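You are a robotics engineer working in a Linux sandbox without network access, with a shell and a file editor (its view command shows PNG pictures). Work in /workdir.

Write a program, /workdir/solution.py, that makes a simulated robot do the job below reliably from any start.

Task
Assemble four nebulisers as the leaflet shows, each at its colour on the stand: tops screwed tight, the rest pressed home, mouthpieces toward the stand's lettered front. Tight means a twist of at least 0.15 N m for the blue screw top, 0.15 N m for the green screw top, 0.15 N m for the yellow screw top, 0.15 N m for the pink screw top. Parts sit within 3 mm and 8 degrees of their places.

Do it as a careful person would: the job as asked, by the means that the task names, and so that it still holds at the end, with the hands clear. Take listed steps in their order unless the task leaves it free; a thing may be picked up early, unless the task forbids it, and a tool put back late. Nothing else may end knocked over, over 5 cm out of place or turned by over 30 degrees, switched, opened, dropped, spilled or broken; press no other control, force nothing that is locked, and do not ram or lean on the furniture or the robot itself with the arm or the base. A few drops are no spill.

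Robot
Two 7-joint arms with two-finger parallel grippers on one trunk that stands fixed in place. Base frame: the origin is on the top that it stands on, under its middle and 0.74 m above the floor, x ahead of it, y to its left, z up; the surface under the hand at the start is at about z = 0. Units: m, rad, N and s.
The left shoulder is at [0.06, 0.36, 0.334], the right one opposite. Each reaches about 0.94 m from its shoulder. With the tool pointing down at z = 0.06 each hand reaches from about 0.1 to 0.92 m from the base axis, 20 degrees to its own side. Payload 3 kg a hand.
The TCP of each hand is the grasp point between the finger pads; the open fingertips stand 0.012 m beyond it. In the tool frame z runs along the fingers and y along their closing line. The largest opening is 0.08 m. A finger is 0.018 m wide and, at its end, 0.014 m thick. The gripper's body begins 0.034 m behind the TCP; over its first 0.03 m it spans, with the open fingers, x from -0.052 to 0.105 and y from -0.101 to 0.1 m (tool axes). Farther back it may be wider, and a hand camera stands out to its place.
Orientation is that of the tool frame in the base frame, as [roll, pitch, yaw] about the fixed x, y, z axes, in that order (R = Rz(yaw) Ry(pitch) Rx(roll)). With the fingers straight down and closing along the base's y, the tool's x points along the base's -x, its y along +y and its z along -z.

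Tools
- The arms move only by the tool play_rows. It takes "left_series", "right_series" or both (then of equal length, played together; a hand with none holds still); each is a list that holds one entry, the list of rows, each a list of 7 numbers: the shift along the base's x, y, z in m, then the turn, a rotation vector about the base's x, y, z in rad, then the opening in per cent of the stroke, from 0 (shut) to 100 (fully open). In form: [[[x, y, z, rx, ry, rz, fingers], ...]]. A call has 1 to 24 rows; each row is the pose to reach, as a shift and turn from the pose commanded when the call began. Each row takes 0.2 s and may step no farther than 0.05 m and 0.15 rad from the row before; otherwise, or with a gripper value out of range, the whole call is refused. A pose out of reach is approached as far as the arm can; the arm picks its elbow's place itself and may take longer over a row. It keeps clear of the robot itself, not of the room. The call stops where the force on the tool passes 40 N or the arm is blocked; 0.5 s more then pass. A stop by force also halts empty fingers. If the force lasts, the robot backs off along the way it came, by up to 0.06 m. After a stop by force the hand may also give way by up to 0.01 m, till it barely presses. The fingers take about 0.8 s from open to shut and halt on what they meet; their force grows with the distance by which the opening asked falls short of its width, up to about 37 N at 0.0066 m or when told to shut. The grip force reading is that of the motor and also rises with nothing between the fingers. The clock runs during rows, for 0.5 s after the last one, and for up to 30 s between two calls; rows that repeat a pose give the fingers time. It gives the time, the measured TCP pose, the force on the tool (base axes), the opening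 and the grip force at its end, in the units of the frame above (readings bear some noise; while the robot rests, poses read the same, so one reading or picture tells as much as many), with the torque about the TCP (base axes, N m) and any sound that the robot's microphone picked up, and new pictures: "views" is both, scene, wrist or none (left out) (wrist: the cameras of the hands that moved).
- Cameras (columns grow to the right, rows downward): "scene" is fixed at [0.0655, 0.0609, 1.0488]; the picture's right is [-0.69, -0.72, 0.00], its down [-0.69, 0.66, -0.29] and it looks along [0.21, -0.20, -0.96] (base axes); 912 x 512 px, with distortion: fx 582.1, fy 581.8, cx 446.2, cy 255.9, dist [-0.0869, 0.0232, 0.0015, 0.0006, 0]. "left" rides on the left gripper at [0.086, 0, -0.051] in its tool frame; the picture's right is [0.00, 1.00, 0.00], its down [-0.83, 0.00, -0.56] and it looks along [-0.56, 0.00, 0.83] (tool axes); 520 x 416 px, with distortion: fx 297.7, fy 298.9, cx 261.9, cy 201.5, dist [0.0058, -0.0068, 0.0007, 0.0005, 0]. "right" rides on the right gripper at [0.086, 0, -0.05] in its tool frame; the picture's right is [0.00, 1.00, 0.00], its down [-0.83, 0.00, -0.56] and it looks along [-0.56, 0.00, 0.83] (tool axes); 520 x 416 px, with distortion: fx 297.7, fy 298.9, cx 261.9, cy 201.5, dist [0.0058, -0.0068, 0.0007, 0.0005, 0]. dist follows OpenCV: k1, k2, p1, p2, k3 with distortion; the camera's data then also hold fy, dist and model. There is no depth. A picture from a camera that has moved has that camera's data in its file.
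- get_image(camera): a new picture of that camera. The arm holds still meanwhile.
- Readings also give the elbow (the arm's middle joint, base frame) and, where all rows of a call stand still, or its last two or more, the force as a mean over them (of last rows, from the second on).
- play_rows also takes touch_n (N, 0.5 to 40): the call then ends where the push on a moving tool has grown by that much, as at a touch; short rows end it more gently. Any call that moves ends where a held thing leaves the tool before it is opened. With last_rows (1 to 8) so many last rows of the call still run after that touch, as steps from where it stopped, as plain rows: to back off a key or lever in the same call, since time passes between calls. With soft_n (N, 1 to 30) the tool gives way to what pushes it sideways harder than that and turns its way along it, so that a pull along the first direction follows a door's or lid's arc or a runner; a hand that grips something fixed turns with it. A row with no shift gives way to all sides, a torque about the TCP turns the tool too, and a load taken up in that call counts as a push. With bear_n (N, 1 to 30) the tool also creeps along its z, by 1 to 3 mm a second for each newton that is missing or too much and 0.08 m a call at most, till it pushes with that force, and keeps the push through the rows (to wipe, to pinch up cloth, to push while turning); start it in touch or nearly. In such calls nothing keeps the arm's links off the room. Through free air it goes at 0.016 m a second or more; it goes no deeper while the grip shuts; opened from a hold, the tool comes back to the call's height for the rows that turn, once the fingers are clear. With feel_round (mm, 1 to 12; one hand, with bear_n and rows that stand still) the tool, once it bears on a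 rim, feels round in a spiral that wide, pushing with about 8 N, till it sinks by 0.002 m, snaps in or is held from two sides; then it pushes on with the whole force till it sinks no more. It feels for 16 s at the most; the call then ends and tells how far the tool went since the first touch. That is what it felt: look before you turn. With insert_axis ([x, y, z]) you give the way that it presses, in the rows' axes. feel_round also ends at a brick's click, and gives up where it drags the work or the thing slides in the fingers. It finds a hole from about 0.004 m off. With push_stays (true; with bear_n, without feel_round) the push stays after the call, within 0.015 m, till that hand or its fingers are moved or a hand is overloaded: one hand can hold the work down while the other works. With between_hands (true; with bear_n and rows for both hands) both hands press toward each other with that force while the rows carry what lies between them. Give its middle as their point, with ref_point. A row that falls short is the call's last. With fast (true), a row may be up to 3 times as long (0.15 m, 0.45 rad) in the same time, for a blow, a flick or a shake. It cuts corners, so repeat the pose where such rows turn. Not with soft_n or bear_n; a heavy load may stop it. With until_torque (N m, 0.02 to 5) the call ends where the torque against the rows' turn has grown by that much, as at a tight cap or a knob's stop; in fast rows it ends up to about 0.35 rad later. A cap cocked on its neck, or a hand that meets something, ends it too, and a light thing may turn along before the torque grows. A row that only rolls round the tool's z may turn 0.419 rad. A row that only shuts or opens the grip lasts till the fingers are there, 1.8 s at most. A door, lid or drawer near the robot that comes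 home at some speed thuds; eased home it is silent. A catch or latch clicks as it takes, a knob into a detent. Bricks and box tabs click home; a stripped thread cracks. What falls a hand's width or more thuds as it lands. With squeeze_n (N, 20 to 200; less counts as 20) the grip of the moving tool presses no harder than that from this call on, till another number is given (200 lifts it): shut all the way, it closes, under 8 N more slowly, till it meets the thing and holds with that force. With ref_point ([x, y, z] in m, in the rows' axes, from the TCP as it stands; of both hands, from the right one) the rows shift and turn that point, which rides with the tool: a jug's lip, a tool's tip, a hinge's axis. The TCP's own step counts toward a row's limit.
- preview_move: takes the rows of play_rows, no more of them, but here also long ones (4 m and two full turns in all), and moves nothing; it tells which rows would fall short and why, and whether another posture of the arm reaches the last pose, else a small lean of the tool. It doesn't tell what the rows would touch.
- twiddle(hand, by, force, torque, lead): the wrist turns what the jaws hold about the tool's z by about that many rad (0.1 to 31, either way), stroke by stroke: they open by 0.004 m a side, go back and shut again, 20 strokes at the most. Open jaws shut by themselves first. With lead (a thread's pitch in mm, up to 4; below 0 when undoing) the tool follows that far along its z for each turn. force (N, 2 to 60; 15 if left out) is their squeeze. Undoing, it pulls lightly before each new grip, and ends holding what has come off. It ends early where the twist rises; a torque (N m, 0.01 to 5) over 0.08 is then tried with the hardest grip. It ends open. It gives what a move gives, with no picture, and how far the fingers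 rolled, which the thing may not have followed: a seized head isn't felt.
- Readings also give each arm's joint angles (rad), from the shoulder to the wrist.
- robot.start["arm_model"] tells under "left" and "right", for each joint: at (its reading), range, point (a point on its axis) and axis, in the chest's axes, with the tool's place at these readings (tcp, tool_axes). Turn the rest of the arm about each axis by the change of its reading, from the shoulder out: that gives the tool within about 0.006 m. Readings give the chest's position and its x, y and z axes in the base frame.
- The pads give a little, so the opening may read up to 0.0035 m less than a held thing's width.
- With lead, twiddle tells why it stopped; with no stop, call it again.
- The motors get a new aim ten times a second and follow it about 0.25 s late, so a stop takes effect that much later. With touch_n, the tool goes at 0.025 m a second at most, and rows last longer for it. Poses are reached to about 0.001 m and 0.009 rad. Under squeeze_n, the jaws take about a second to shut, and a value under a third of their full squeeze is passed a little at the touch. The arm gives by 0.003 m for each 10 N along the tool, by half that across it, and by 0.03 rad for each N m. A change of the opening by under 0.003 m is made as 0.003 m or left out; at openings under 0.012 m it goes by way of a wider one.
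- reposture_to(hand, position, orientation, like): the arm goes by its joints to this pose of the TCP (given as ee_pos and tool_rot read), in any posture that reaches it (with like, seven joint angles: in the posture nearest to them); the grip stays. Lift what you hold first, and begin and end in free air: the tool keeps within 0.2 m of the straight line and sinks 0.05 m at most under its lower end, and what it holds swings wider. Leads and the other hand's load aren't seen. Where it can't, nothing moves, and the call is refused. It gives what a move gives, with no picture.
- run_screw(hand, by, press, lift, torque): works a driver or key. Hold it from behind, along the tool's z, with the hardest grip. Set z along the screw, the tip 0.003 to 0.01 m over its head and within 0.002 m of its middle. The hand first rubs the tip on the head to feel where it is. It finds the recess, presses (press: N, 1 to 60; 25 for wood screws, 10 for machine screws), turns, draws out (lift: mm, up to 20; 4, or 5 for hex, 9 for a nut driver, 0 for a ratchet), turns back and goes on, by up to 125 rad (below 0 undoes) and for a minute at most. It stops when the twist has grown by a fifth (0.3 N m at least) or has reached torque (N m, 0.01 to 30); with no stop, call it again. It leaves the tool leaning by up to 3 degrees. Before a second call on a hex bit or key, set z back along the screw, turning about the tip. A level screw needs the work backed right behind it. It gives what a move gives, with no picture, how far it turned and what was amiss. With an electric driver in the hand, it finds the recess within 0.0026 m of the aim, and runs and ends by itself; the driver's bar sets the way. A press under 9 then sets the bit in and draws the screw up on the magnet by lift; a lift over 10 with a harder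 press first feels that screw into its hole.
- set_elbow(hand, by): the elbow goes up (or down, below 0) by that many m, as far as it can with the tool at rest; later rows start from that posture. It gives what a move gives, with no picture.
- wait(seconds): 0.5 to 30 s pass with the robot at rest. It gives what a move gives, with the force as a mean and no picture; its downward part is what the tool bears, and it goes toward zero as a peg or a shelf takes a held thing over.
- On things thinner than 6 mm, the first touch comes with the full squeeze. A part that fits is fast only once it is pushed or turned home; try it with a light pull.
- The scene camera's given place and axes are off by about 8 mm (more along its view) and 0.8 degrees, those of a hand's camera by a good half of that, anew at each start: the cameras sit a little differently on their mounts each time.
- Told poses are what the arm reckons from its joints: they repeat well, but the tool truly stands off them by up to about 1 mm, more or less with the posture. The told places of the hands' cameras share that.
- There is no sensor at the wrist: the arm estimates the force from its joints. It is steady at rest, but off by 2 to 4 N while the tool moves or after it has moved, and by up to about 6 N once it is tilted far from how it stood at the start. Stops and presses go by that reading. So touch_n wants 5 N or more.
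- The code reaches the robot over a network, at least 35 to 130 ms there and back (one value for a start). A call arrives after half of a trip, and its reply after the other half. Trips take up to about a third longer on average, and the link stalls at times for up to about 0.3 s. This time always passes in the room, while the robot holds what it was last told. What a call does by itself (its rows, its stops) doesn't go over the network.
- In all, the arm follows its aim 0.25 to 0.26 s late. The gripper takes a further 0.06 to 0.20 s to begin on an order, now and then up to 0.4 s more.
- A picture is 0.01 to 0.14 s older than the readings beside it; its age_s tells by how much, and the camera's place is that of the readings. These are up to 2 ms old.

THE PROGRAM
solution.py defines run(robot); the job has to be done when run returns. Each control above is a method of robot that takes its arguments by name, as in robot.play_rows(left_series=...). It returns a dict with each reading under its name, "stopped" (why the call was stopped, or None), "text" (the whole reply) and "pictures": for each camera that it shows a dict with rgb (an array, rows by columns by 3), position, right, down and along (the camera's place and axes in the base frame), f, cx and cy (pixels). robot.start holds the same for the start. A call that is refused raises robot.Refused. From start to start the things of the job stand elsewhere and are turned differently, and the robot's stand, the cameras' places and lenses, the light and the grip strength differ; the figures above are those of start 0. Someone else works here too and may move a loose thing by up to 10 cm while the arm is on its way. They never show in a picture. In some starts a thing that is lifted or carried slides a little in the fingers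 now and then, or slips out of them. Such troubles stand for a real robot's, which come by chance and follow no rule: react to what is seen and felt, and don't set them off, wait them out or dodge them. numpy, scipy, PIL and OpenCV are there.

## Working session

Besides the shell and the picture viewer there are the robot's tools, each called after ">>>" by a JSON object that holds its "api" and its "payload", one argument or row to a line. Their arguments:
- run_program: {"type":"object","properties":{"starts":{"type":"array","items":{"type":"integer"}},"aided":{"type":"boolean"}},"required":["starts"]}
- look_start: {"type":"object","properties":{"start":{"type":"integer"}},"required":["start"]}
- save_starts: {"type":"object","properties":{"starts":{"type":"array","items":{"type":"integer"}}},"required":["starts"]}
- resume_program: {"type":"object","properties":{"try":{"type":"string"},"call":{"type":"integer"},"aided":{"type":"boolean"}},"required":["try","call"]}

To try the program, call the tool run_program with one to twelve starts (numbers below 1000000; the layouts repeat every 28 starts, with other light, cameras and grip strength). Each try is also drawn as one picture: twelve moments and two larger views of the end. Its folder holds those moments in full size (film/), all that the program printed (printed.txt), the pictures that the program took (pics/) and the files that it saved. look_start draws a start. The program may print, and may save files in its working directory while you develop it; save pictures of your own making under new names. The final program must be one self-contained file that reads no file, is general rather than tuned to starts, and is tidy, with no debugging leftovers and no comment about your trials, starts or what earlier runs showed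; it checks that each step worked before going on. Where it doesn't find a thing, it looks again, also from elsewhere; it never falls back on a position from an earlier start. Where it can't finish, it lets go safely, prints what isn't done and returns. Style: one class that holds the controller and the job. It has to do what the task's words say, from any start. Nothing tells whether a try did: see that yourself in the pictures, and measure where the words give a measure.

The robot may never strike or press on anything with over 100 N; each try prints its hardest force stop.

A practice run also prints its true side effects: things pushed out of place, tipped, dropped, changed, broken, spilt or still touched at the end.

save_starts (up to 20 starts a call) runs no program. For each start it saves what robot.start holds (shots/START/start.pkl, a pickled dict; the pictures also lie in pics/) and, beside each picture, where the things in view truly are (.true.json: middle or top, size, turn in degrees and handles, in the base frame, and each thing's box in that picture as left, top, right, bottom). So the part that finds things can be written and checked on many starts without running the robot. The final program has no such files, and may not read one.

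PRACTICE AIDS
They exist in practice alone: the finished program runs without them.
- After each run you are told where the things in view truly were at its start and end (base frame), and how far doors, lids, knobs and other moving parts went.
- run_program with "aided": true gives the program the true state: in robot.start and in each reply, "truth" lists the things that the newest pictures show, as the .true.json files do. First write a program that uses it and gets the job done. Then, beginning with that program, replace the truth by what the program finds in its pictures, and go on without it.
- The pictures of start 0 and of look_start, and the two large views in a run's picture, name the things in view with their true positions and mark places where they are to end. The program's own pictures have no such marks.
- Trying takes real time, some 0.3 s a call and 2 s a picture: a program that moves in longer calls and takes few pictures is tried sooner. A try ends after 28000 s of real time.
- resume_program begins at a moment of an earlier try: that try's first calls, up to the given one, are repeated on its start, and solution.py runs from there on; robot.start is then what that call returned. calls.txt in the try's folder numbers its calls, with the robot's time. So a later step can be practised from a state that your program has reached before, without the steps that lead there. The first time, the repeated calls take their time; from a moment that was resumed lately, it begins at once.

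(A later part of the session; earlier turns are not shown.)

```bash
cd /workdir && ls && ls src dev runs | head -120 && wc -l src/*.py && cat src/00_head.py src/05_things.py src/10_init.py
```

```text
__pycache__
build.sh
dev
pics
runs
shots
solution.py
src
start0
dev:
_all.py
a.png
b.png
ba0.py
base.py
cal_left.pkl
cal_right.pkl
e1.py
e10.py
e11.py
e2.py
e3.py
e4.py
e5.py
e6.py
e7.py
e8.py
e9.py
hand.py
kin0.py
lens0.pkl
lens1.pkl
lens10.pkl
lens20.pkl
lens21.pkl
lens7.pkl
m0.png
m1.png
m2.png
m3.png
m4.png
m5.png
m6.png
mont.py
off.py
p1.py
p2.py
p3.py
t.py
tile.py
v1.py
v10.py
v11.py
v2.py
v3.py
v4.py
v5.py
v6.py
v7.py
v8.py
v9.py
wrap.py
x1.py
x2.py
x3.py

runs:
002_start1
004_start1
005_start1
006_start1
007_start1
008_start1
009_start1
010_start1
011_start1
012_start1
013_start1
014_start1
015_start1
016_start1
017_start1
018_start0
018_start1
018_start10
018_start20
018_start21
018_start7
019_start1
020_start1
020_start7

src:
00_head.py
05_things.py
10_init.py
20_motion.py
30_fit.py
40_find.py
50_survey.py
60_ways.py
70_job.py
   94 src/00_head.py
  104 src/05_things.py
   57 src/10_init.py
  263 src/20_motion.py
  194 src/30_fit.py
  202 src/40_find.py
   71 src/50_survey.py
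  144 src/60_ways.py
  286 src/70_job.py
 1415 total
"""Assemble four nebulisers on their stand, in the order of the leaflet.

The hand cameras are calibrated on the stand's labels. Parts are found by
fitting their outlines to the pictures, and every move is checked against a
model of the arms and of what stands on the table.
"""
import heapq
from collections import Counter
from functools import partial
from itertools import combinations
from types import SimpleNamespace as Record

import cv2
import numpy as np
from scipy import ndimage
from scipy.spatial.transform import Rotation
from scipy.stats import theilslopes

# ---- The robot (metres, radians) ----
SIDE = {"left": 1, "right": -1}
OTHER = {"left": "right", "right": "left"}
SHOULDER = {hand: np.array([0.06, 0.36 * side, 0.334]) for hand, side in SIDE.items()}
JOINT_SIGN = {"left": np.array([-1, 1, -1, 1, -1, 1, -1.0]), "right": np.ones(7)}
UPPER_ARM = np.array([0.0825, 0, 0.316])
FOREARM = np.array([-0.0825, 0, 0.384])
WRIST_TO_TCP = np.array([-0.088, 0, 0.207])
DOWN = np.diag([-1.0, 1.0, -1.0])
UP = np.array([0, 0, 1.0])
STROKE = 0.08
CAMERA_AT = np.array([0.086, 0, -0.05])
CAMERA_LEAN = 0.597
# Boxes (low corner, high corner) in the tool frame; a finger's y counts from its pad.
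HAND_BOXES = np.array([
    [[-0.023, -0.102, -0.070], [0.023, 0.102, -0.034]],
    [[-0.033, -0.102, -0.100], [0.033, 0.102, -0.070]],
    [[-0.046, -0.090, -0.140], [0.046, 0.090, -0.100]],
    [[-0.053, -0.021, -0.086], [-0.020, 0.021, -0.044]],
    [[0.030, -0.007, -0.095], [0.070, 0.007, -0.062]],
    [[0.070, -0.014, -0.079], [0.106, 0.014, -0.045]]])
FINGER_BOXES = np.array([
    [[-0.009, 0.000, -0.009], [0.009, 0.015, 0.012]],
    [[-0.010, 0.003, -0.021], [0.010, 0.021, -0.009]],
    [[-0.011, 0.006, -0.034], [0.011, 0.027, -0.021]]])
# Balls (x, y, z, radius) round the camera mast between the arms.
MAST = np.array([[0, 0, 0.03, 0.045], [0.035, 0, 0.08, 0.035]]
                + [[-0.15 * z, 0, z, 0.025] for z in np.arange(0.1, 0.95, 0.04)])
WALL_X = 0.64
EASEL_X = 0.46
# How far a camera may be off: its place, its turn, focal length, middle, and the bias of edges in pixels.
LENS_PLAY = [0.005] * 3 + [0.01] * 3 + [0.01, 2.5, 2.5, 0.5]
OFFSET_PLAY = 0.0004


def turn(axis, angle):
    """Rotation matrices about the x, y or z axis, for one angle or many."""
    angle = np.asarray(angle, float)
    i, j = {"x": (1, 2), "y": (2, 0), "z": (0, 1)}[axis]
    matrix = np.tile(np.eye(3), angle.shape + (1, 1))
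    matrix[..., i, i] = matrix[..., j, j] = np.cos(angle)
    matrix[..., j, i] = np.sin(angle)
    matrix[..., i, j] = -np.sin(angle)
    return matrix


def spin(vector):
    return Rotation.from_rotvec(vector).as_matrix()


def rotvec(matrix):
    return Rotation.from_matrix(matrix).as_rotvec()


def length(vectors):
    return np.sqrt(np.sum(np.square(vectors), axis=-1))


def tool(yaw, lean=0.0):
    """Fingers down, the hand leaning over toward yaw; a positive lean raises the camera."""
    return turn("z", yaw) @ turn("y", lean) @ DOWN


def ball_gaps(first, second):
    """Least gap between each set of balls in first (..., n, 4) and the balls second (m, 4)."""
    if not len(second):
        return np.ones(first.shape[:-2])
    a, b = first[..., :3], second[:, :3]
    square = (a * a).sum(-1)[..., None] + (b * b).sum(-1) - 2 * a @ b.T
    return (np.sqrt(np.maximum(square, 0)) - first[..., 3:] - second[:, 3]).min(axis=(-2, -1))


def balls(points, radius):
    points = np.reshape(points, (-1, 3))
    return np.column_stack([points, np.full(len(points), radius)])



# ---- The things ----
HUES = {"blue": 214, "green": 131, "yellow": 47, "pink": 343}
COLOURS = tuple(HUES)
TRAY_FLOOR = 0.004
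SLAB_TOP = 0.022
PEG_TOP = 0.0345
PEGS = {colour: np.array([0.075 * (i - 1.5), 0, 0]) for i, colour in enumerate(COLOURS)}
CIRCLE = turn("z", np.arange(32) * np.pi / 16)[:, :, 0]


def lathe(*profile):
    """A convex piece turned from (height, radius) pairs in millimetres."""
    return np.vstack([radius * CIRCLE + height * UP for height, radius in profile]) / 1000


def label(colour):
    corners = np.array([[-1, -1, 0], [1, -1, 0], [1, 1, 0], [-1, 1, 0]])
    return PEGS[colour] + [0, -0.03, 0.0004] + corners * [0.01975, 0.0069, 0]


SPOUT = lathe((0, 12.8), (32, 12.8)) * [1, 0.65, 1] @ turn("x", 0.75).T + 0.0224 * UP
# Each part as convex pieces, with its foot at the origin and its axis along z.
SHAPES = {
    "cup": [lathe((0, 16.5), (2.5, 18), (30, 18), (40.3, 17.5))],
    "cone": [lathe((0, 10.7), (3.5, 10.7)), lathe((3.5, 6.6), (36, 6.6), (38, 5.8))],
    "top": [lathe((0, 21.8), (15.3, 21.8), (21, 10.9)), lathe((21, 10.9), (40.5, 10.9))],
    "valve": [lathe((0, 13.5), (15, 14.5)), lathe((21.5, 17), (25.3, 17)), lathe((25.3, 8.8), (39, 8.8))],
    "mouthpiece": [lathe((0, 13), (23.7, 13), (29.7, 9.5)), SPOUT],
    "mask": [lathe((0, 13), (18, 13)), lathe((18, 13), (38.4, 24)), lathe((38.4, 26), (43.7, 26.1), (46, 22))],
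    "stand": [label(colour) for colour in COLOURS]}
MIDDLES = {kind: (np.vstack(pieces).min(0) + np.vstack(pieces).max(0)) / 2 for kind, pieces in SHAPES.items()}
# The ways a part can rest besides upright: its tilt, and its roll about its own axis, in degrees.
RESTS = {
    "cup": [(90, 0), (180, 0)],
    "cone": [(97, 0), (180, 0)],
    "top": [(90, 0), (113, 0), (180, 0)],
    "valve": [(88, 0), (110, 0), (180, 0)],
    "mouthpiece": [(90, 0), (90, 180), (70, 90), (90, -90), (133, -90)],
    "mask": [(71, 0), (180, 0)]}
ENDS = {"blue": "mouthpiece", "green": "mouthpiece", "yellow": "mask", "pink": "mask"}
# The leaflet's steps, as the kind of part and the colour of its place.
STEPS = ([(kind, colour) for kind in ("cup", "cone", "top", "valve") for colour in COLOURS]
         + [(kind, colour) for colour, kind in ENDS.items()])
# Heights above the table of a seated part's foot, and of the tip that it goes over.
SEATS = {"cup": 0.022, "cone": 0.040, "top": 0.052, "valve": 0.078, "mouthpiece": 0.104, "mask": 0.104}
MOUTHS = {"cup": PEG_TOP, "cone": 0.063, "top": 0.078, "valve": 0.093, "mouthpiece": 0.117, "mask": 0.117}
# Where the fingers take a part, as height above its foot and width: standing, and fallen over.
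GRIPS = {"cup": (0.030, 0.036), "cone": (0.038, 0.013), "top": (0.034, 0.022), "valve": (0.026, 0.034),
         "mouthpiece": (0.025, 0.026), "mask": (0.043, 0.052)}
FALLEN_GRIPS = {"cup": [(0.025, 0.036)], "cone": [(0.025, 0.013)], "top": [(0.031, 0.022), (0.008, 0.044)],
                "valve": [(0.021, 0.034)], "mouthpiece": [(0.015, 0.026), (0.011, 0.026)],
                "mask": [(0.041, 0.052), (0.009, 0.026)]}
SKIRT_GRIP = (0.011, 0.044)
THREAD = 0.004
TWIST = 0.3
YAWS = np.arange(24) * np.pi / 12
CELL = 0.003
GRID = np.stack(np.meshgrid(np.arange(-0.03, WALL_X, CELL), np.arange(-0.78, 0.66, CELL), [0.0],
                            indexing="ij"), -1)[:, :, 0]


def lattice(*ranges):
    return np.stack(np.meshgrid(*[np.linspace(*each) for each in ranges]), -1).reshape(-1, len(ranges))


def skin(pieces):
    """Small balls spread over the surface of turned pieces."""
    points = []
    for piece in pieces:
        rings = piece.reshape(-1, len(CIRCLE), 3)[:, ::2]
        for low, high in zip(rings, rings[1:]):
            points += list(np.linspace(low, high, 2 + int(length(high - low).max() / 0.009)))
    return balls(np.unique(np.round(np.vstack(points), 4), axis=0), 0.0005)


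SKINS = {kind: skin(pieces) for kind, pieces in SHAPES.items() if kind != "stand"}
SKINS["stand"] = balls(np.vstack([lattice((-0.152, 0.152, 30), (-0.04, 0.035, 8), (-0.003, -0.003, 1)),
                                  lattice((-0.1125, 0.1125, 4), (0, 0, 1), (0.004, 0.01, 2))]), 0.003)


def skin_of(thing):
    return np.column_stack([SKINS[thing.kind][:, :3] @ thing.R.T + thing.p, SKINS[thing.kind][:, 3]])


def middle_of(thing):
    return thing.p + thing.R @ MIDDLES[thing.kind]


def tilt_of(thing):
    return np.arccos(np.clip(thing.R[2, 2], -1, 1))


def moved(thing, p, R):
    return Record(**{**vars(thing), "p": p, "R": R})


def resting(kind, colour, spot, R):
    """A part turned by R that rests with its lower portion round a spot."""
    points = SKINS[kind][:, :3] @ R.T
    lowest = points[:, 2].min()
    low = points[points[:, 2] < lowest + 0.022]
    return Record(kind=kind, colour=colour, p=spot - np.append(low[:, :2].mean(0), lowest), R=R)


class Nebulisers:
    """The controller of both arms, and the job."""

    def __init__(self, robot):
        self.robot = robot
        self.now = robot.start
        self.sounds = ""
        self.limits = {hand: np.array(robot.start["arm_model"][hand]["range"]).T for hand in SIDE}
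        self.rest = {hand: np.array([-0.9, -0.35, 0, 2.5, 0, 1.0, -0.8]) for hand in SIDE}
        self.opening = {hand: STROKE for hand in SIDE}
        self.lens = {hand: np.zeros(10) for hand in SIDE}
        self.casts = {hand: [np.ones(3)] for hand in SIDE}
        self.stale = True
        self.stand = None
        self.parts = []
        self.seated = []
        self.held = None
        self.leaflet = self.easel(np.array([EASEL_X, -0.5, 0]), np.array([EASEL_X, 0.4, 0]))
        self.clutter = np.zeros((0, 4))
        self.level = np.zeros(GRID.shape[:2], bool)

    # ---- What stands where ----

    @staticmethod
    def easel(first, second):
        """Balls over a leaflet that leans back from an edge on the table."""
        share, rise = lattice((0, 1, 2 + int(length(second - first) / 0.016)), (0, 0.32, 21)).T
        return balls(first + np.outer(share, second - first) + np.outer(rise, [0.5, 0, 0.866]), 0.006)

    def place_of(self, kind, colour, stand=None):
        """A part as it sits when it is home."""
        stand = stand or self.stand
        return Record(kind=kind, colour="white" if kind == "cone" else colour, R=stand.R,
                      p=stand.p + stand.R @ PEGS[colour] + (SEATS[kind] - SLAB_TOP) * UP)

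    def things(self):
        """All that may show in a picture and has a known outline."""
        return self.parts + [self.stand] * bool(self.stand) + [self.carried()] * bool(self.held)

    def carried(self):
        """The held part in the base frame, or None."""
        if self.held:
            p, R = self.pose(self.held.hand)
            return moved(self.held, p + R @ self.held.p, R @ self.held.R)
        return None

    def load(self, hand):
        return skin_of(self.held)[::3] if self.held and self.held.hand == hand else None

    def room(self, without=None):
        """Balls round everything that the arms must not touch."""
        things = [part for part in self.parts if part is not without]
        if self.stand:
            things += [self.stand] + [self.place_of(*step) for step in self.seated]
        return np.vstack([self.leaflet, self.clutter] + [skin_of(thing) for thing in things])
```

```bash
cd /workdir && cat src/20_motion.py src/30_fit.py
```

```text
    # ---- Kinematics ----

    @staticmethod
    def frames(hand, q):
        """Places and axes of an arm's links, for one posture or many."""
        q = np.asarray(q) * JOINT_SIGN[hand]
        shoulder = turn("z", q[..., 0]) @ turn("y", q[..., 1])
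        upper = shoulder @ turn("z", q[..., 2])
        fore = upper @ turn("y", q[..., 3]) @ turn("z", q[..., 4])
        last = fore @ turn("y", q[..., 5])
        elbow = SHOULDER[hand] + upper @ UPPER_ARM
        wrist = elbow + upper @ turn("y", q[..., 3]) @ FOREARM
        return Record(shoulder=shoulder, upper=upper, fore=fore, elbow=elbow, wrist=wrist,
                      p=wrist + last @ WRIST_TO_TCP, R=last @ turn("z", q[..., 6]))

    def solutions(self, hand, p, R):
        """The postures that reach a pose, sampled along the last joint's range."""
        low, high = self.limits[hand]
        q7 = np.linspace(low[6], high[6], 96) * JOINT_SIGN[hand][6]
        last = R @ turn("z", -q7)
        reach = p - last @ WRIST_TO_TCP - SHOULDER[hand]
        a, b = length(UPPER_ARM), length(FOREARM)
        bend = (length(reach) ** 2 - a * a - b * b) / (2 * a * b)
        q4 = (np.arccos(np.clip(bend, -1, 1)) + np.arctan2(UPPER_ARM[0], UPPER_ARM[2])
              - np.arctan2(FOREARM[0], FOREARM[2]))
        in_fore = turn("y", -q4) @ UPPER_ARM + FOREARM
        in_last = np.einsum("nij,ni->nj", last, reach)
        flex = in_fore[:, 2] / np.hypot(in_last[:, 0], in_last[:, 2])
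        found = []
        for sign6 in (1, -1):
            q6 = sign6 * np.arccos(np.clip(flex, -1, 1)) - np.arctan2(in_last[:, 0], in_last[:, 2])
            q6 = (q6 + 1.8) % (2 * np.pi) - 1.8
            seen = np.einsum("nij,nj->ni", turn("y", q6), in_last)
            q5 = np.angle((in_fore[:, 0] + 1j * in_fore[:, 1]) * (seen[:, 0] - 1j * seen[:, 1]))
            upper = last @ turn("y", -q6) @ turn("z", -q5) @ turn("y", -q4)
            for sign2 in (1, -1):
                q1 = np.arctan2(sign2 * upper[:, 1, 2], sign2 * upper[:, 0, 2])
                q2 = sign2 * np.arccos(np.clip(upper[:, 2, 2], -1, 1))
                q3 = np.arctan2(sign2 * upper[:, 2, 1], -sign2 * upper[:, 2, 0])
                q = np.stack([q1, q2, q3, q4, q5, q6, q7], 1) * JOINT_SIGN[hand]
                found.append(q[(abs(bend) < 1) & (abs(flex) < 1)])
        found = np.vstack(found)
        return found[((found > low + 0.02) & (found < high - 0.02)).all(1)]

    # ---- Clearances ----

    def links(self, hand, q):
        """Balls round an arm: those at its root, along its middle and at its end."""
        f = self.frames(hand, q)
        root = SHOULDER[hand] + 0 * f.p
        y2, y3, y5 = f.shoulder[..., 1], f.upper[..., 1], f.fore[..., 1]
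        z3, z5, y7, z7 = f.upper[..., 2], f.fore[..., 2], f.R[..., 1], f.R[..., 2]
        groups = (
            [(root - drop * UP, r) for drop, r in
             ((0.31, 0.075), (0.25, 0.068), (0.19, 0.06), (0.13, 0.06), (0.07, 0.06))]
            + [(root + s * y2, 0.057) for s in (-0.06, 0, 0.06)]
            + [(root + s * z3, 0.058) for s in (0.08, 0.15, 0.22)],
            [(f.elbow + s * y3, 0.06) for s in (-0.055, 0.055)]
            + [(f.wrist - s * z5, 0.058) for s in (0.3, 0.22)],
            [(f.wrist - 0.14 * z5 + 0.07 * y5, 0.028), (f.wrist - 0.07 * z5 + 0.08 * y5, 0.028)]
            + [(f.wrist + s * y5, 0.05) for s in (0, 0.07)]
            + [(f.p - s * z7, 0.047) for s in (0.245, 0.19, 0.135)])
        gripper = ([(f.p - 0.065 * z7 + s * y7, 0.034) for s in (-0.075, -0.025, 0.025, 0.075)]
                   + [(f.p + f.R @ [0.088, 0, -0.062], 0.022), (f.p + f.R @ [-0.035, 0, -0.065], 0.025),
                      (f.p - 0.005 * z7, 0.02)])
        return [np.stack([np.concatenate([c, np.full(c.shape[:-1] + (1,), r)], -1) for c, r in group], -2)
                for group in (*groups, gripper)]

    def own_gap(self, hand, q):
        """Gap between an arm and itself, the mast and the other arm's resting place."""
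        root, middle, end, gripper = self.links(hand, q)
        far = np.concatenate([end, gripper], -2)
        apart = length(far[..., :, None, :3] - root[..., None, :, :3]) - far[..., 3:] - root[..., None, :, 3]
        others = np.vstack([MAST, *self.links(OTHER[hand], self.rest[OTHER[hand]])])
        return np.minimum(apart.min(axis=(-2, -1)),
                          ball_gaps(np.concatenate([middle, far], -2), others) - 0.005)

    def arm_gap(self, hand, q, room):
        """Gap between an arm's links and the table, the wall and what stands about."""
        moving = np.concatenate(self.links(hand, q)[1:3], -2)
        bounds = np.minimum(moving[..., 2], WALL_X - moving[..., 0]) - moving[..., 3]
        return np.minimum(bounds.min(-1), ball_gaps(moving, room[room[:, 2] > 0.05][::2]) - 0.005)

    @staticmethod
    def hand_boxes(opening):
        finger = FINGER_BOXES + [0, opening / 2, 0]
        boxes = np.vstack([HAND_BOXES, finger, finger * [1, -1, 1]])
        return boxes.mean(1), abs(boxes[:, 1] - boxes[:, 0]) / 2

    def hand_gap(self, p, R, opening, room, load=None):
        """Gap between the gripper at one pose, with its load (balls), and the room."""
        middle, half = self.hand_boxes(opening)
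        near = room[length(room[:, :3] - (p - 0.05 * R[:, 2])) < 0.15]
        lowest = p[2] + middle @ R[2] - half @ abs(R[2])
        gap = min(0.04, lowest.min(), lowest[:len(HAND_BOXES)].min() - TRAY_FLOOR,
                  WALL_X - (p[0] + middle @ R[0] + half @ abs(R[0])).max())
        if len(near):
            near = np.column_stack([(near[:, :3] - p) @ R, near[:, 3]])
            out = abs(near[:, None, :3] - middle) - half
            apart = length(np.maximum(out, 0)) + np.minimum(out.max(-1), 0) - near[:, 3:]
            gap = min(gap, apart.min(), 1 if load is None else ball_gaps(load, near))
        if load is not None:
            gap = min(gap, (p[2] + load[:, :3] @ R[2]).min())
        return gap

    # ---- Planning ----

    def postures(self, hand, p, R, room):
        """The clear postures for a pose, and how awkward each one is."""
        q = self.solutions(hand, p, R)
        if not len(q):
            return q, np.zeros(0)
        low, high = self.limits[hand]
        own, arm = self.own_gap(hand, q), self.arm_gap(hand, q, room)
        slack = np.minimum(q - low, high - q) / [0.4, 0.4, 0.4, 0.12, 0.4, 0.3, 0.3]
        cost = (3 * (np.maximum(0, 1 - slack) ** 2).sum(1) + 6 * np.maximum(0, 1 - own / 0.04) ** 2
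                + 4 * np.maximum(0, 1 - arm / 0.03) ** 2 + 0.12 * (q[:, [0, 2, 4]] ** 2).sum(1)
                + 2 * np.maximum(0, 1 - q[:, 3] / 1.2) + 3 * (0.66 - self.frames(hand, q).elbow[:, 2]))
        clear = (own > 0.002) & (arm > 0.005)
        return q[clear], cost[clear]

    def chain(self, hand, poses, room):
        """Cost and first posture of the best way through poses that needs no change of posture."""
        later, total = None, None
        for p, R in reversed(poses):
            q, cost = self.postures(hand, p, R, room)
            cost = cost / len(poses)
            if later is not None and len(q):
                step = q[:, None] - later
                swing = length(step[..., :6])
                step_cost = np.where((swing < 1.1) & (abs(step[..., 6]) < 2.6), 2 * swing ** 2, np.inf)
                cost = cost + (step_cost + total).min(1)
            if not np.isfinite(cost).any():
                return np.inf, None
            later, total = q, cost
        total = total + 0.15 * length(later - self.joints(hand))
        return total.min(), later[np.argmin(total)]

    def leg_gaps(self, hand, q, room):
        """For each posture, the gap to the robot itself and the gap to the room."""
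        f = self.frames(hand, q)
        load = self.load(hand)
        gripper = [self.hand_gap(p, R, self.width(hand), room, load) for p, R in zip(f.p, f.R)]
        return self.own_gap(hand, q), np.minimum(self.arm_gap(hand, q, room), gripper)

    def leg_clear(self, hand, first, second, room):
        """Whether moving the joints evenly from one posture to another is safe."""
        q = np.linspace(first, second, 4 + int(abs(second - first).max() / 0.05))
        p = self.frames(hand, q).p
        if (p[:, 2].min() < min(p[0, 2], p[-1, 2]) - 0.035
                or length(p - np.linspace(p[0], p[-1], len(p))).max() > 0.15):
            return False
        own, gaps = self.leg_gaps(hand, q, room)
        from_start, to_end = length(p - p[0]), length(p - p[-1])
        wanted = np.minimum(0.022, np.minimum(gaps[0] + 0.15 * from_start, gaps[-1] + 0.15 * to_end))
        return own.min() > min(0.008, own[0], own[-1]) - 0.003 and (gaps > wanted - 0.003).all()

    def route(self, hand, goal, barred):
        """Postures from the present one to the goal, joined by safe legs."""
        room = self.room()
        nodes = [self.joints(hand), goal]
        if not barred and self.leg_clear(hand, *nodes, room):
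            return [goal]
        ends = [self.frames(hand, q) for q in nodes]
        for q, f in zip(nodes[:2], ends):
            outward = (f.p - SHOULDER[hand]) * [1, 1, 0]
            outward *= max(0, 0.34 / length(outward) - 1)
            inward = np.array([min(0, 0.42 - f.p[0]), 0, 0])
            for shift in (0.05 * UP, 0.12 * UP, 0.05 * UP + outward + inward, 0.16 * UP + outward + inward):
                near, cost = self.postures(hand, f.p + shift, f.R, room)
                if len(near):
                    nodes.append(near[np.argmin(cost + 4 * length(near - q))])
        for height in (0.2, 0.33):
            for x, y in ((0.38, 0.36), (0.36, 0.1), (0.3, 0.58)):
                near, cost = self.postures(hand, np.array([x, y * SIDE[hand], height]), DOWN, room)
                if len(near):
                    for roll in (nodes[0][6], goal[6]):
                        nodes.append(np.append(near[np.argmin(cost)][:6], roll))
        queue, done = [(0.0, 0.0, [0])], set()
        while queue:
            _, cost, way = heapq.heappop(queue)
            here = nodes[way[-1]]
            if way[-1] in done or (len(way) > 1 and not self.leg_clear(hand, nodes[way[-2]], here, room)):
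                continue
            if way[-1] == 1:
                return [nodes[i] for i in way[1:]]
            done.add(way[-1])
            for i, q in enumerate(nodes):
                if i not in done and not any(length(a - here) + length(b - q) < 0.3 for a, b in barred):
                    further = cost + 0.5 + length(q - here)
                    heapq.heappush(queue, (further + length(goal - q), further, way + [i]))
        return None

    # ---- Moving ----

    def call(self, control, **arguments):
        """Use one of the robot's controls and keep its readings."""
        self.now = getattr(self.robot, control)(**arguments)
        self.sounds += str(self.now.get("heard") or "")
        if self.held and "left the tool" in (self.now["stopped"] or ""):
            raise RuntimeError("a part slipped out of the fingers")
        return self.now["stopped"]

    def pose(self, hand):
        return (np.array(self.now[hand + "_ee_pos"]),
                Rotation.from_euler("xyz", self.now[hand + "_tool_rot"]).as_matrix())

    def joints(self, hand):
        return np.array(self.now[hand + "_joint angles"])

    def width(self, hand):
        return self.now[hand + "_grip_width"]

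    def rows(self, hand, shift=(0, 0, 0), twist=(0, 0, 0), stride=0.03, still=1):
        """The arguments of one call that shifts and turns a hand evenly, then stands still."""
        change = np.concatenate([shift, twist])
        count = int(np.clip(np.ceil(max(length(shift) / stride, length(twist) / 0.14)), 1, 24 - still))
        shares = np.minimum(1, np.arange(1, count + still + 1) / count)
        fingers = 100 * float(self.opening[hand]) / STROKE
        return {hand + "_series": [[(change * share).tolist() + [fingers] for share in shares]]}

    def play(self, hand, shift=(0, 0, 0), twist=(0, 0, 0), stride=0.03, still=1, **options):
        return self.call("play_rows", views="none", **self.rows(hand, shift, twist, stride, still), **options)

    def move(self, hand, p, R=None, within=0.003, stride=0.03):
        """Go straight to a pose through free air; tell whether the hand got there."""
        R = self.pose(hand)[1] if R is None else R
        for attempt in range(5):
            here, turned = self.pose(hand)
            shift, twist = p - here, rotvec(R @ turned.T)
            if attempt == 4 or (length(shift) < within and length(twist) < 0.006 + 8 * within):
                break
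            if self.play(hand, shift, twist, stride):
                raise RuntimeError("the arm was stopped on its way")
        return length(shift) < max(within, 0.002) and length(twist) < 0.04

    def fingers(self, hand, opening):
        self.opening[hand] = float(np.clip(opening, 0, STROKE))
        self.play(hand, still=0)

    def travel(self, hand, goal):
        """Take an arm to a posture, the other one resting; tell whether it got there."""
        other = OTHER[hand]
        if goal is not self.rest[hand] and length(self.joints(other) - self.rest[other]) > 0.3:
            if not self.travel(other, self.rest[other]):
                return False
        barred = []
        for _ in range(4):
            way = self.route(hand, goal, barred)
            if way is None:
                break
            try:
                for q in way:
                    f = self.frames(hand, q)
                    if self.call("reposture_to", hand=hand, position=f.p.tolist(), like=q.tolist(),
                                 orientation=Rotation.from_matrix(f.R).as_euler("xyz").tolist()):
                        raise RuntimeError("the arm was stopped on its way")
                self.call("wait", seconds=0.5)
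                return True
            except self.robot.Refused:
                barred.append((self.joints(hand), q))
        return False


    # ---- Pictures ----

    def look(self, hand):
        """Take a picture with a hand's camera and split it into one signal for each colour."""
        picture = self.robot.get_image(camera=hand)["pictures"][hand]
        rgb = np.asarray(picture["rgb"], np.float32)
        dull = rgb[::4, ::4].reshape(-1, 3)
        dull = dull[(np.ptp(dull, axis=1) < 0.25 * dull.max(1)) & (dull.min(1) > 35) & (dull.max(1) < 245)]
        if len(dull) > 500:
            self.casts[hand].append(np.median(dull / dull.mean(1, keepdims=True), axis=0))
        rgb = cv2.GaussianBlur(rgb / np.median(self.casts[hand], axis=0).astype(np.float32), (0, 0), 0.7)
        red, green, blue = cv2.split(rgb)
        chroma = (red - (green + blue) / 2 + 0.866j * (green - blue)).astype(np.complex64)
        signals, masks = {"white": rgb.mean(2)}, {}
        for colour, hue in HUES.items():
            own = chroma * np.complex64(np.exp(-1j * np.radians(hue)))
            signals[colour] = np.maximum(0, own.real - 0.9 * abs(own.imag))
            masks[colour] = (own.real > 0.14 * rgb.max(2) + 4) & (abs(own.imag) < 0.4 * own.real)
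        p, R = self.pose(hand)
        left, _, right = np.linalg.svd(np.stack([picture[axis] for axis in ("right", "down", "along")], 1))
        return Record(hand=hand, p=p, R=R, opening=self.width(hand), signals=signals, masks=masks,
                      tint=chroma / (rgb.max(2) + 15), at=np.array(picture["position"]), axes=left @ right,
                      focus=np.array([picture["f"], picture.get("fy", picture["f"])]),
                      middle=np.array([picture["cx"], picture["cy"]]), dist=picture.get("dist", np.zeros(5)),
                      offset=np.zeros(3))

    def eye(self, view):
        """The calibrated place and axes of the camera that took a view."""
        lens = self.lens[view.hand]
        return view.at + view.offset + view.axes @ lens[:3], view.axes @ spin(lens[3:6])

    def project(self, view, points):
        """Pixels (column, row) of points; those behind the camera land far outside."""
        at, axes = self.eye(view)
        lens = self.lens[view.hand]
        seen = (points - at) @ axes
        x, y = np.moveaxis(np.clip(seen[..., :2] / np.maximum(seen[..., 2:], 1e-4), -2, 2), -1, 0)
        k1, k2, p1, p2 = view.dist[:4]
        square = x * x + y * y
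        gain = 1 + k1 * square + k2 * square ** 2 + 2 * (p1 * y + p2 * x)
        bent = np.stack([x * gain + p2 * square, y * gain + p1 * square], -1)
        return bent * view.focus * (1 + lens[6]) + view.middle + lens[7:9]

    def in_sight(self, view, points, pixels, border=3):
        """Which points lie in the picture and aren't behind the fingers."""
        size = view.signals["white"].shape[::-1]
        clear = ((pixels > border) & (pixels < np.subtract(size, border + 1))).all(-1)
        low = clear & (pixels[:, 1] > 0.62 * size[1])
        start = (self.eye(view)[0] - view.p) @ view.R
        ray = (points[low] - view.p) @ view.R - start
        middle, half = self.hand_boxes(view.opening + 0.0045)
        half = half + 0.002
        sides = (np.stack([middle - half, middle + half])[:, None, -6:] - start) / (ray[:, None] + 1e-12)
        enter, leave = sides.min(0).max(-1), sides.max(0).min(-1)
        clear[low] = ~((enter < leave) & (enter < 0.99)).any(-1)
        return clear

    @staticmethod
    def sample(image, pixels):
        return ndimage.map_coordinates(image, [pixels[..., 1], pixels[..., 0]], order=1, mode="nearest")

    # ---- Fitting outlines ----

    def pieces(self, thing):
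        """A thing's convex pieces with their colours; the stand has its labels and what is seated."""
        if thing.kind != "stand":
            return [(thing.colour, piece) for piece in SHAPES[thing.kind]]
        found = list(zip(COLOURS, SHAPES["stand"]))
        for kind, colour in self.seated:
            if kind != "cone":
                found += [(colour, piece + PEGS[colour] + (SEATS[kind] - SLAB_TOP) * UP) for piece in SHAPES[kind]]
        return found

    def hulls(self, view, thing):
        """For each piece of a thing that shows: its colour, and its outline in space and in the picture."""
        found = []
        for colour, piece in self.pieces(thing):
            points = piece @ thing.R.T + thing.p
            pixels = self.project(view, points)
            corners = cv2.convexHull(pixels.astype(np.float32), returnPoints=False)[:, 0]
            if len(corners) > 2 and (abs(pixels - view.middle) < view.middle).all(1).any():
                found.append((colour, points[corners], pixels[corners]))
        return found

    @staticmethod
    def beyond(pixels, hull):
        """How far pixels lie outside a convex outline; negative inside."""
        if not ((pixels > hull.min(0) - 1) & (pixels < hull.max(0) + 1)).all(1).any():
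            return np.ones(len(pixels))
        side = np.roll(hull, -1, 0) - hull
        normal = side[:, ::-1] * [1, -1] / (length(side)[:, None] + 1e-9)
        return (pixels @ normal.T - (hull * normal).sum(1)).max(1)

    def covers(self, view, thing, others):
        """Outlines of the pieces of other things that may hide a thing or merge with it."""
        at = self.eye(view)[0]
        depth = np.inf if thing.kind == "stand" else length(middle_of(thing) - at)
        return [hull for other in others if other is not thing for colour, points, hull in self.hulls(view, other)
                if colour == thing.colour or length(points.mean(0) - at) < depth]

    def outline(self, view, thing, covers=()):
        """Visible points along a thing's outline: places, pixels, outward normals and colours."""
        hulls = self.hulls(view, thing)
        found, colours = [np.zeros((0, 7))], []
        for colour, points, pixels in hulls:
            if thing.colour not in (None, colour):
                continue
            side = np.roll(pixels, -1, 0) - pixels
            ends = np.cumsum(length(side))
            along = np.arange(1, ends[-1], max(2, ends[-1] / 120))
            k = np.searchsorted(ends, along)
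            share = 1 - (ends[k] - along) / length(side[k])
            places = points[k] + share[:, None] * (points[(k + 1) % len(points)] - points[k])
            spots = self.project(view, places)
            normals = side[k, ::-1] * [1, -1] / length(side[k])[:, None]
            keep = self.in_sight(view, places, spots)
            for _, _, hull in hulls:
                if hull is not pixels:
                    keep &= self.beyond(spots + 0.4 * normals, hull) > 0
            for hull in covers:
                keep &= (self.beyond(spots, hull) > 0.5) & (self.beyond(spots + 2 * normals, hull) > 0.5)
            found.append(np.column_stack([places, spots, normals])[keep])
            colours += [colour] * keep.sum()
        found = np.vstack(found)
        return found[:, :3], found[:, 3:5], found[:, 5:], np.array(colours)

    def edges(self, view, spots, normals, colours, reach):
        """How far out along each normal an edge of the right colour lies, and whether there is one."""
        steps = np.arange(-reach - 2, reach + 2.01, 0.5)
        lines = spots[:, None] + normals[:, None] * steps[:, None]
        values = np.zeros(lines.shape[:2])
        for colour in set(colours):
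            values[colours == colour] = self.sample(view.signals[colour], lines[colours == colour])
        inner, outer = values[:, :-4], values[:, 4:]
        if "white" in set(colours):
            drop = np.maximum(inner - outer, 0.6 * (outer - inner))
        else:
            drop = (inner - outer) * np.clip(1.3 - 1.3 * outer / (inner + 1), 0.1, 1) ** (reach > 2.5)
        peaks = (drop[:, 1:-1] >= drop[:, :-2]) & (drop[:, 1:-1] > drop[:, 2:])
        steps = steps[2:-2]
        liking = np.sqrt(np.maximum(drop[:, 1:-1], 0)) * peaks / (1 + (steps[1:-1] / (reach + 1)) ** 2)
        best = liking.argmax(1) + 1
        strength = drop[np.arange(len(drop)), best]
        weight = np.maximum(0, drop - 0.6 * strength[:, None]) * (abs(steps - steps[best][:, None]) < 1.6)
        return (weight @ steps) / (weight.sum(1) + 1e-9), (liking.max(1) > 0) & (strength > 4)

    def fit(self, views, thing, play, reach=0.004, others=(), axes=np.eye(3), rounds=6, lens=False):
        """A copy of a thing moved onto its edges in the views, with the share of them that agree.

        play is how far it may shift and turn about the axes; reach is how far off it may be.
        With lens, the camera's calibration is adjusted as well.
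        """
        fitted = Record(**vars(thing))
        covers = [self.covers(view, thing, others) for view in views]
        hand = views[0].hand
        slack = np.concatenate([play, LENS_PLAY if lens else [1e-9] * 9 + [0.3], [OFFSET_PLAY if lens else 1e-9] * 3 * len(views)]) + 1e-9
        state = np.zeros(len(slack))
        if lens:
            state[6:16] = self.lens[hand]
        for share in np.clip(np.linspace(1, -0.4, rounds), 0, 1) ** 1.5:
            slopes, misses, weights, agreed = [], [], [], []
            for i, view in enumerate(views):
                places, spots, normals, colours = self.outline(view, fitted, covers[i])
                at, camera = self.eye(view)
                seen = (places - at) @ camera
                span = float(np.clip(np.round(share * reach * view.focus[0] / length(fitted.p - at)), 2, 24))
                miss, found = self.edges(view, spots, normals, colours, span)
                miss = miss - self.lens[view.hand][9] - (0 if lens else state[15])
                flat = normals * view.focus / seen[:, 2:]
                pull = np.column_stack([flat, -(flat * seen[:, :2]).sum(1) / seen[:, 2]])
                push = pull @ camera.T
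                slope = np.zeros((len(miss), len(slack)))
                slope[:, :16] = np.column_stack([
                    push @ axes, np.cross(places - fitted.p, push) @ axes, -pull, np.cross(pull, seen),
                    (normals * (spots - view.middle)).sum(1), normals, np.ones(len(miss))])
                slope[:, 16 + 3 * i:19 + 3 * i] = -push
                slopes.append(slope * slack)
                misses.append(miss)
                weights.append(found / (1 + (miss / (0.35 * span)) ** 2) ** 2)
                agreed.append(found & (abs(miss) < 1))
            slopes, misses, weights = np.vstack(slopes), np.concatenate(misses), np.concatenate(weights)
            step = slack * np.linalg.solve(slopes.T * weights @ slopes + np.eye(len(slack)),
                                           slopes.T @ (weights * misses) - state / slack)
            state += step
            fitted.p, fitted.R = fitted.p + axes @ step[:3], spin(axes @ step[3:6]) @ fitted.R
            if lens:
                self.lens[hand] = state[6:16].copy()
                for view, offset in zip(views, state[16:].reshape(-1, 3)):
                    view.offset = offset.copy()
        fitted.seen = sum(map(len, agreed))
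        fitted.score = sum(map(np.sum, agreed)) / (fitted.seen + 5)
        fitted.bias = state[15]
        return fitted
```

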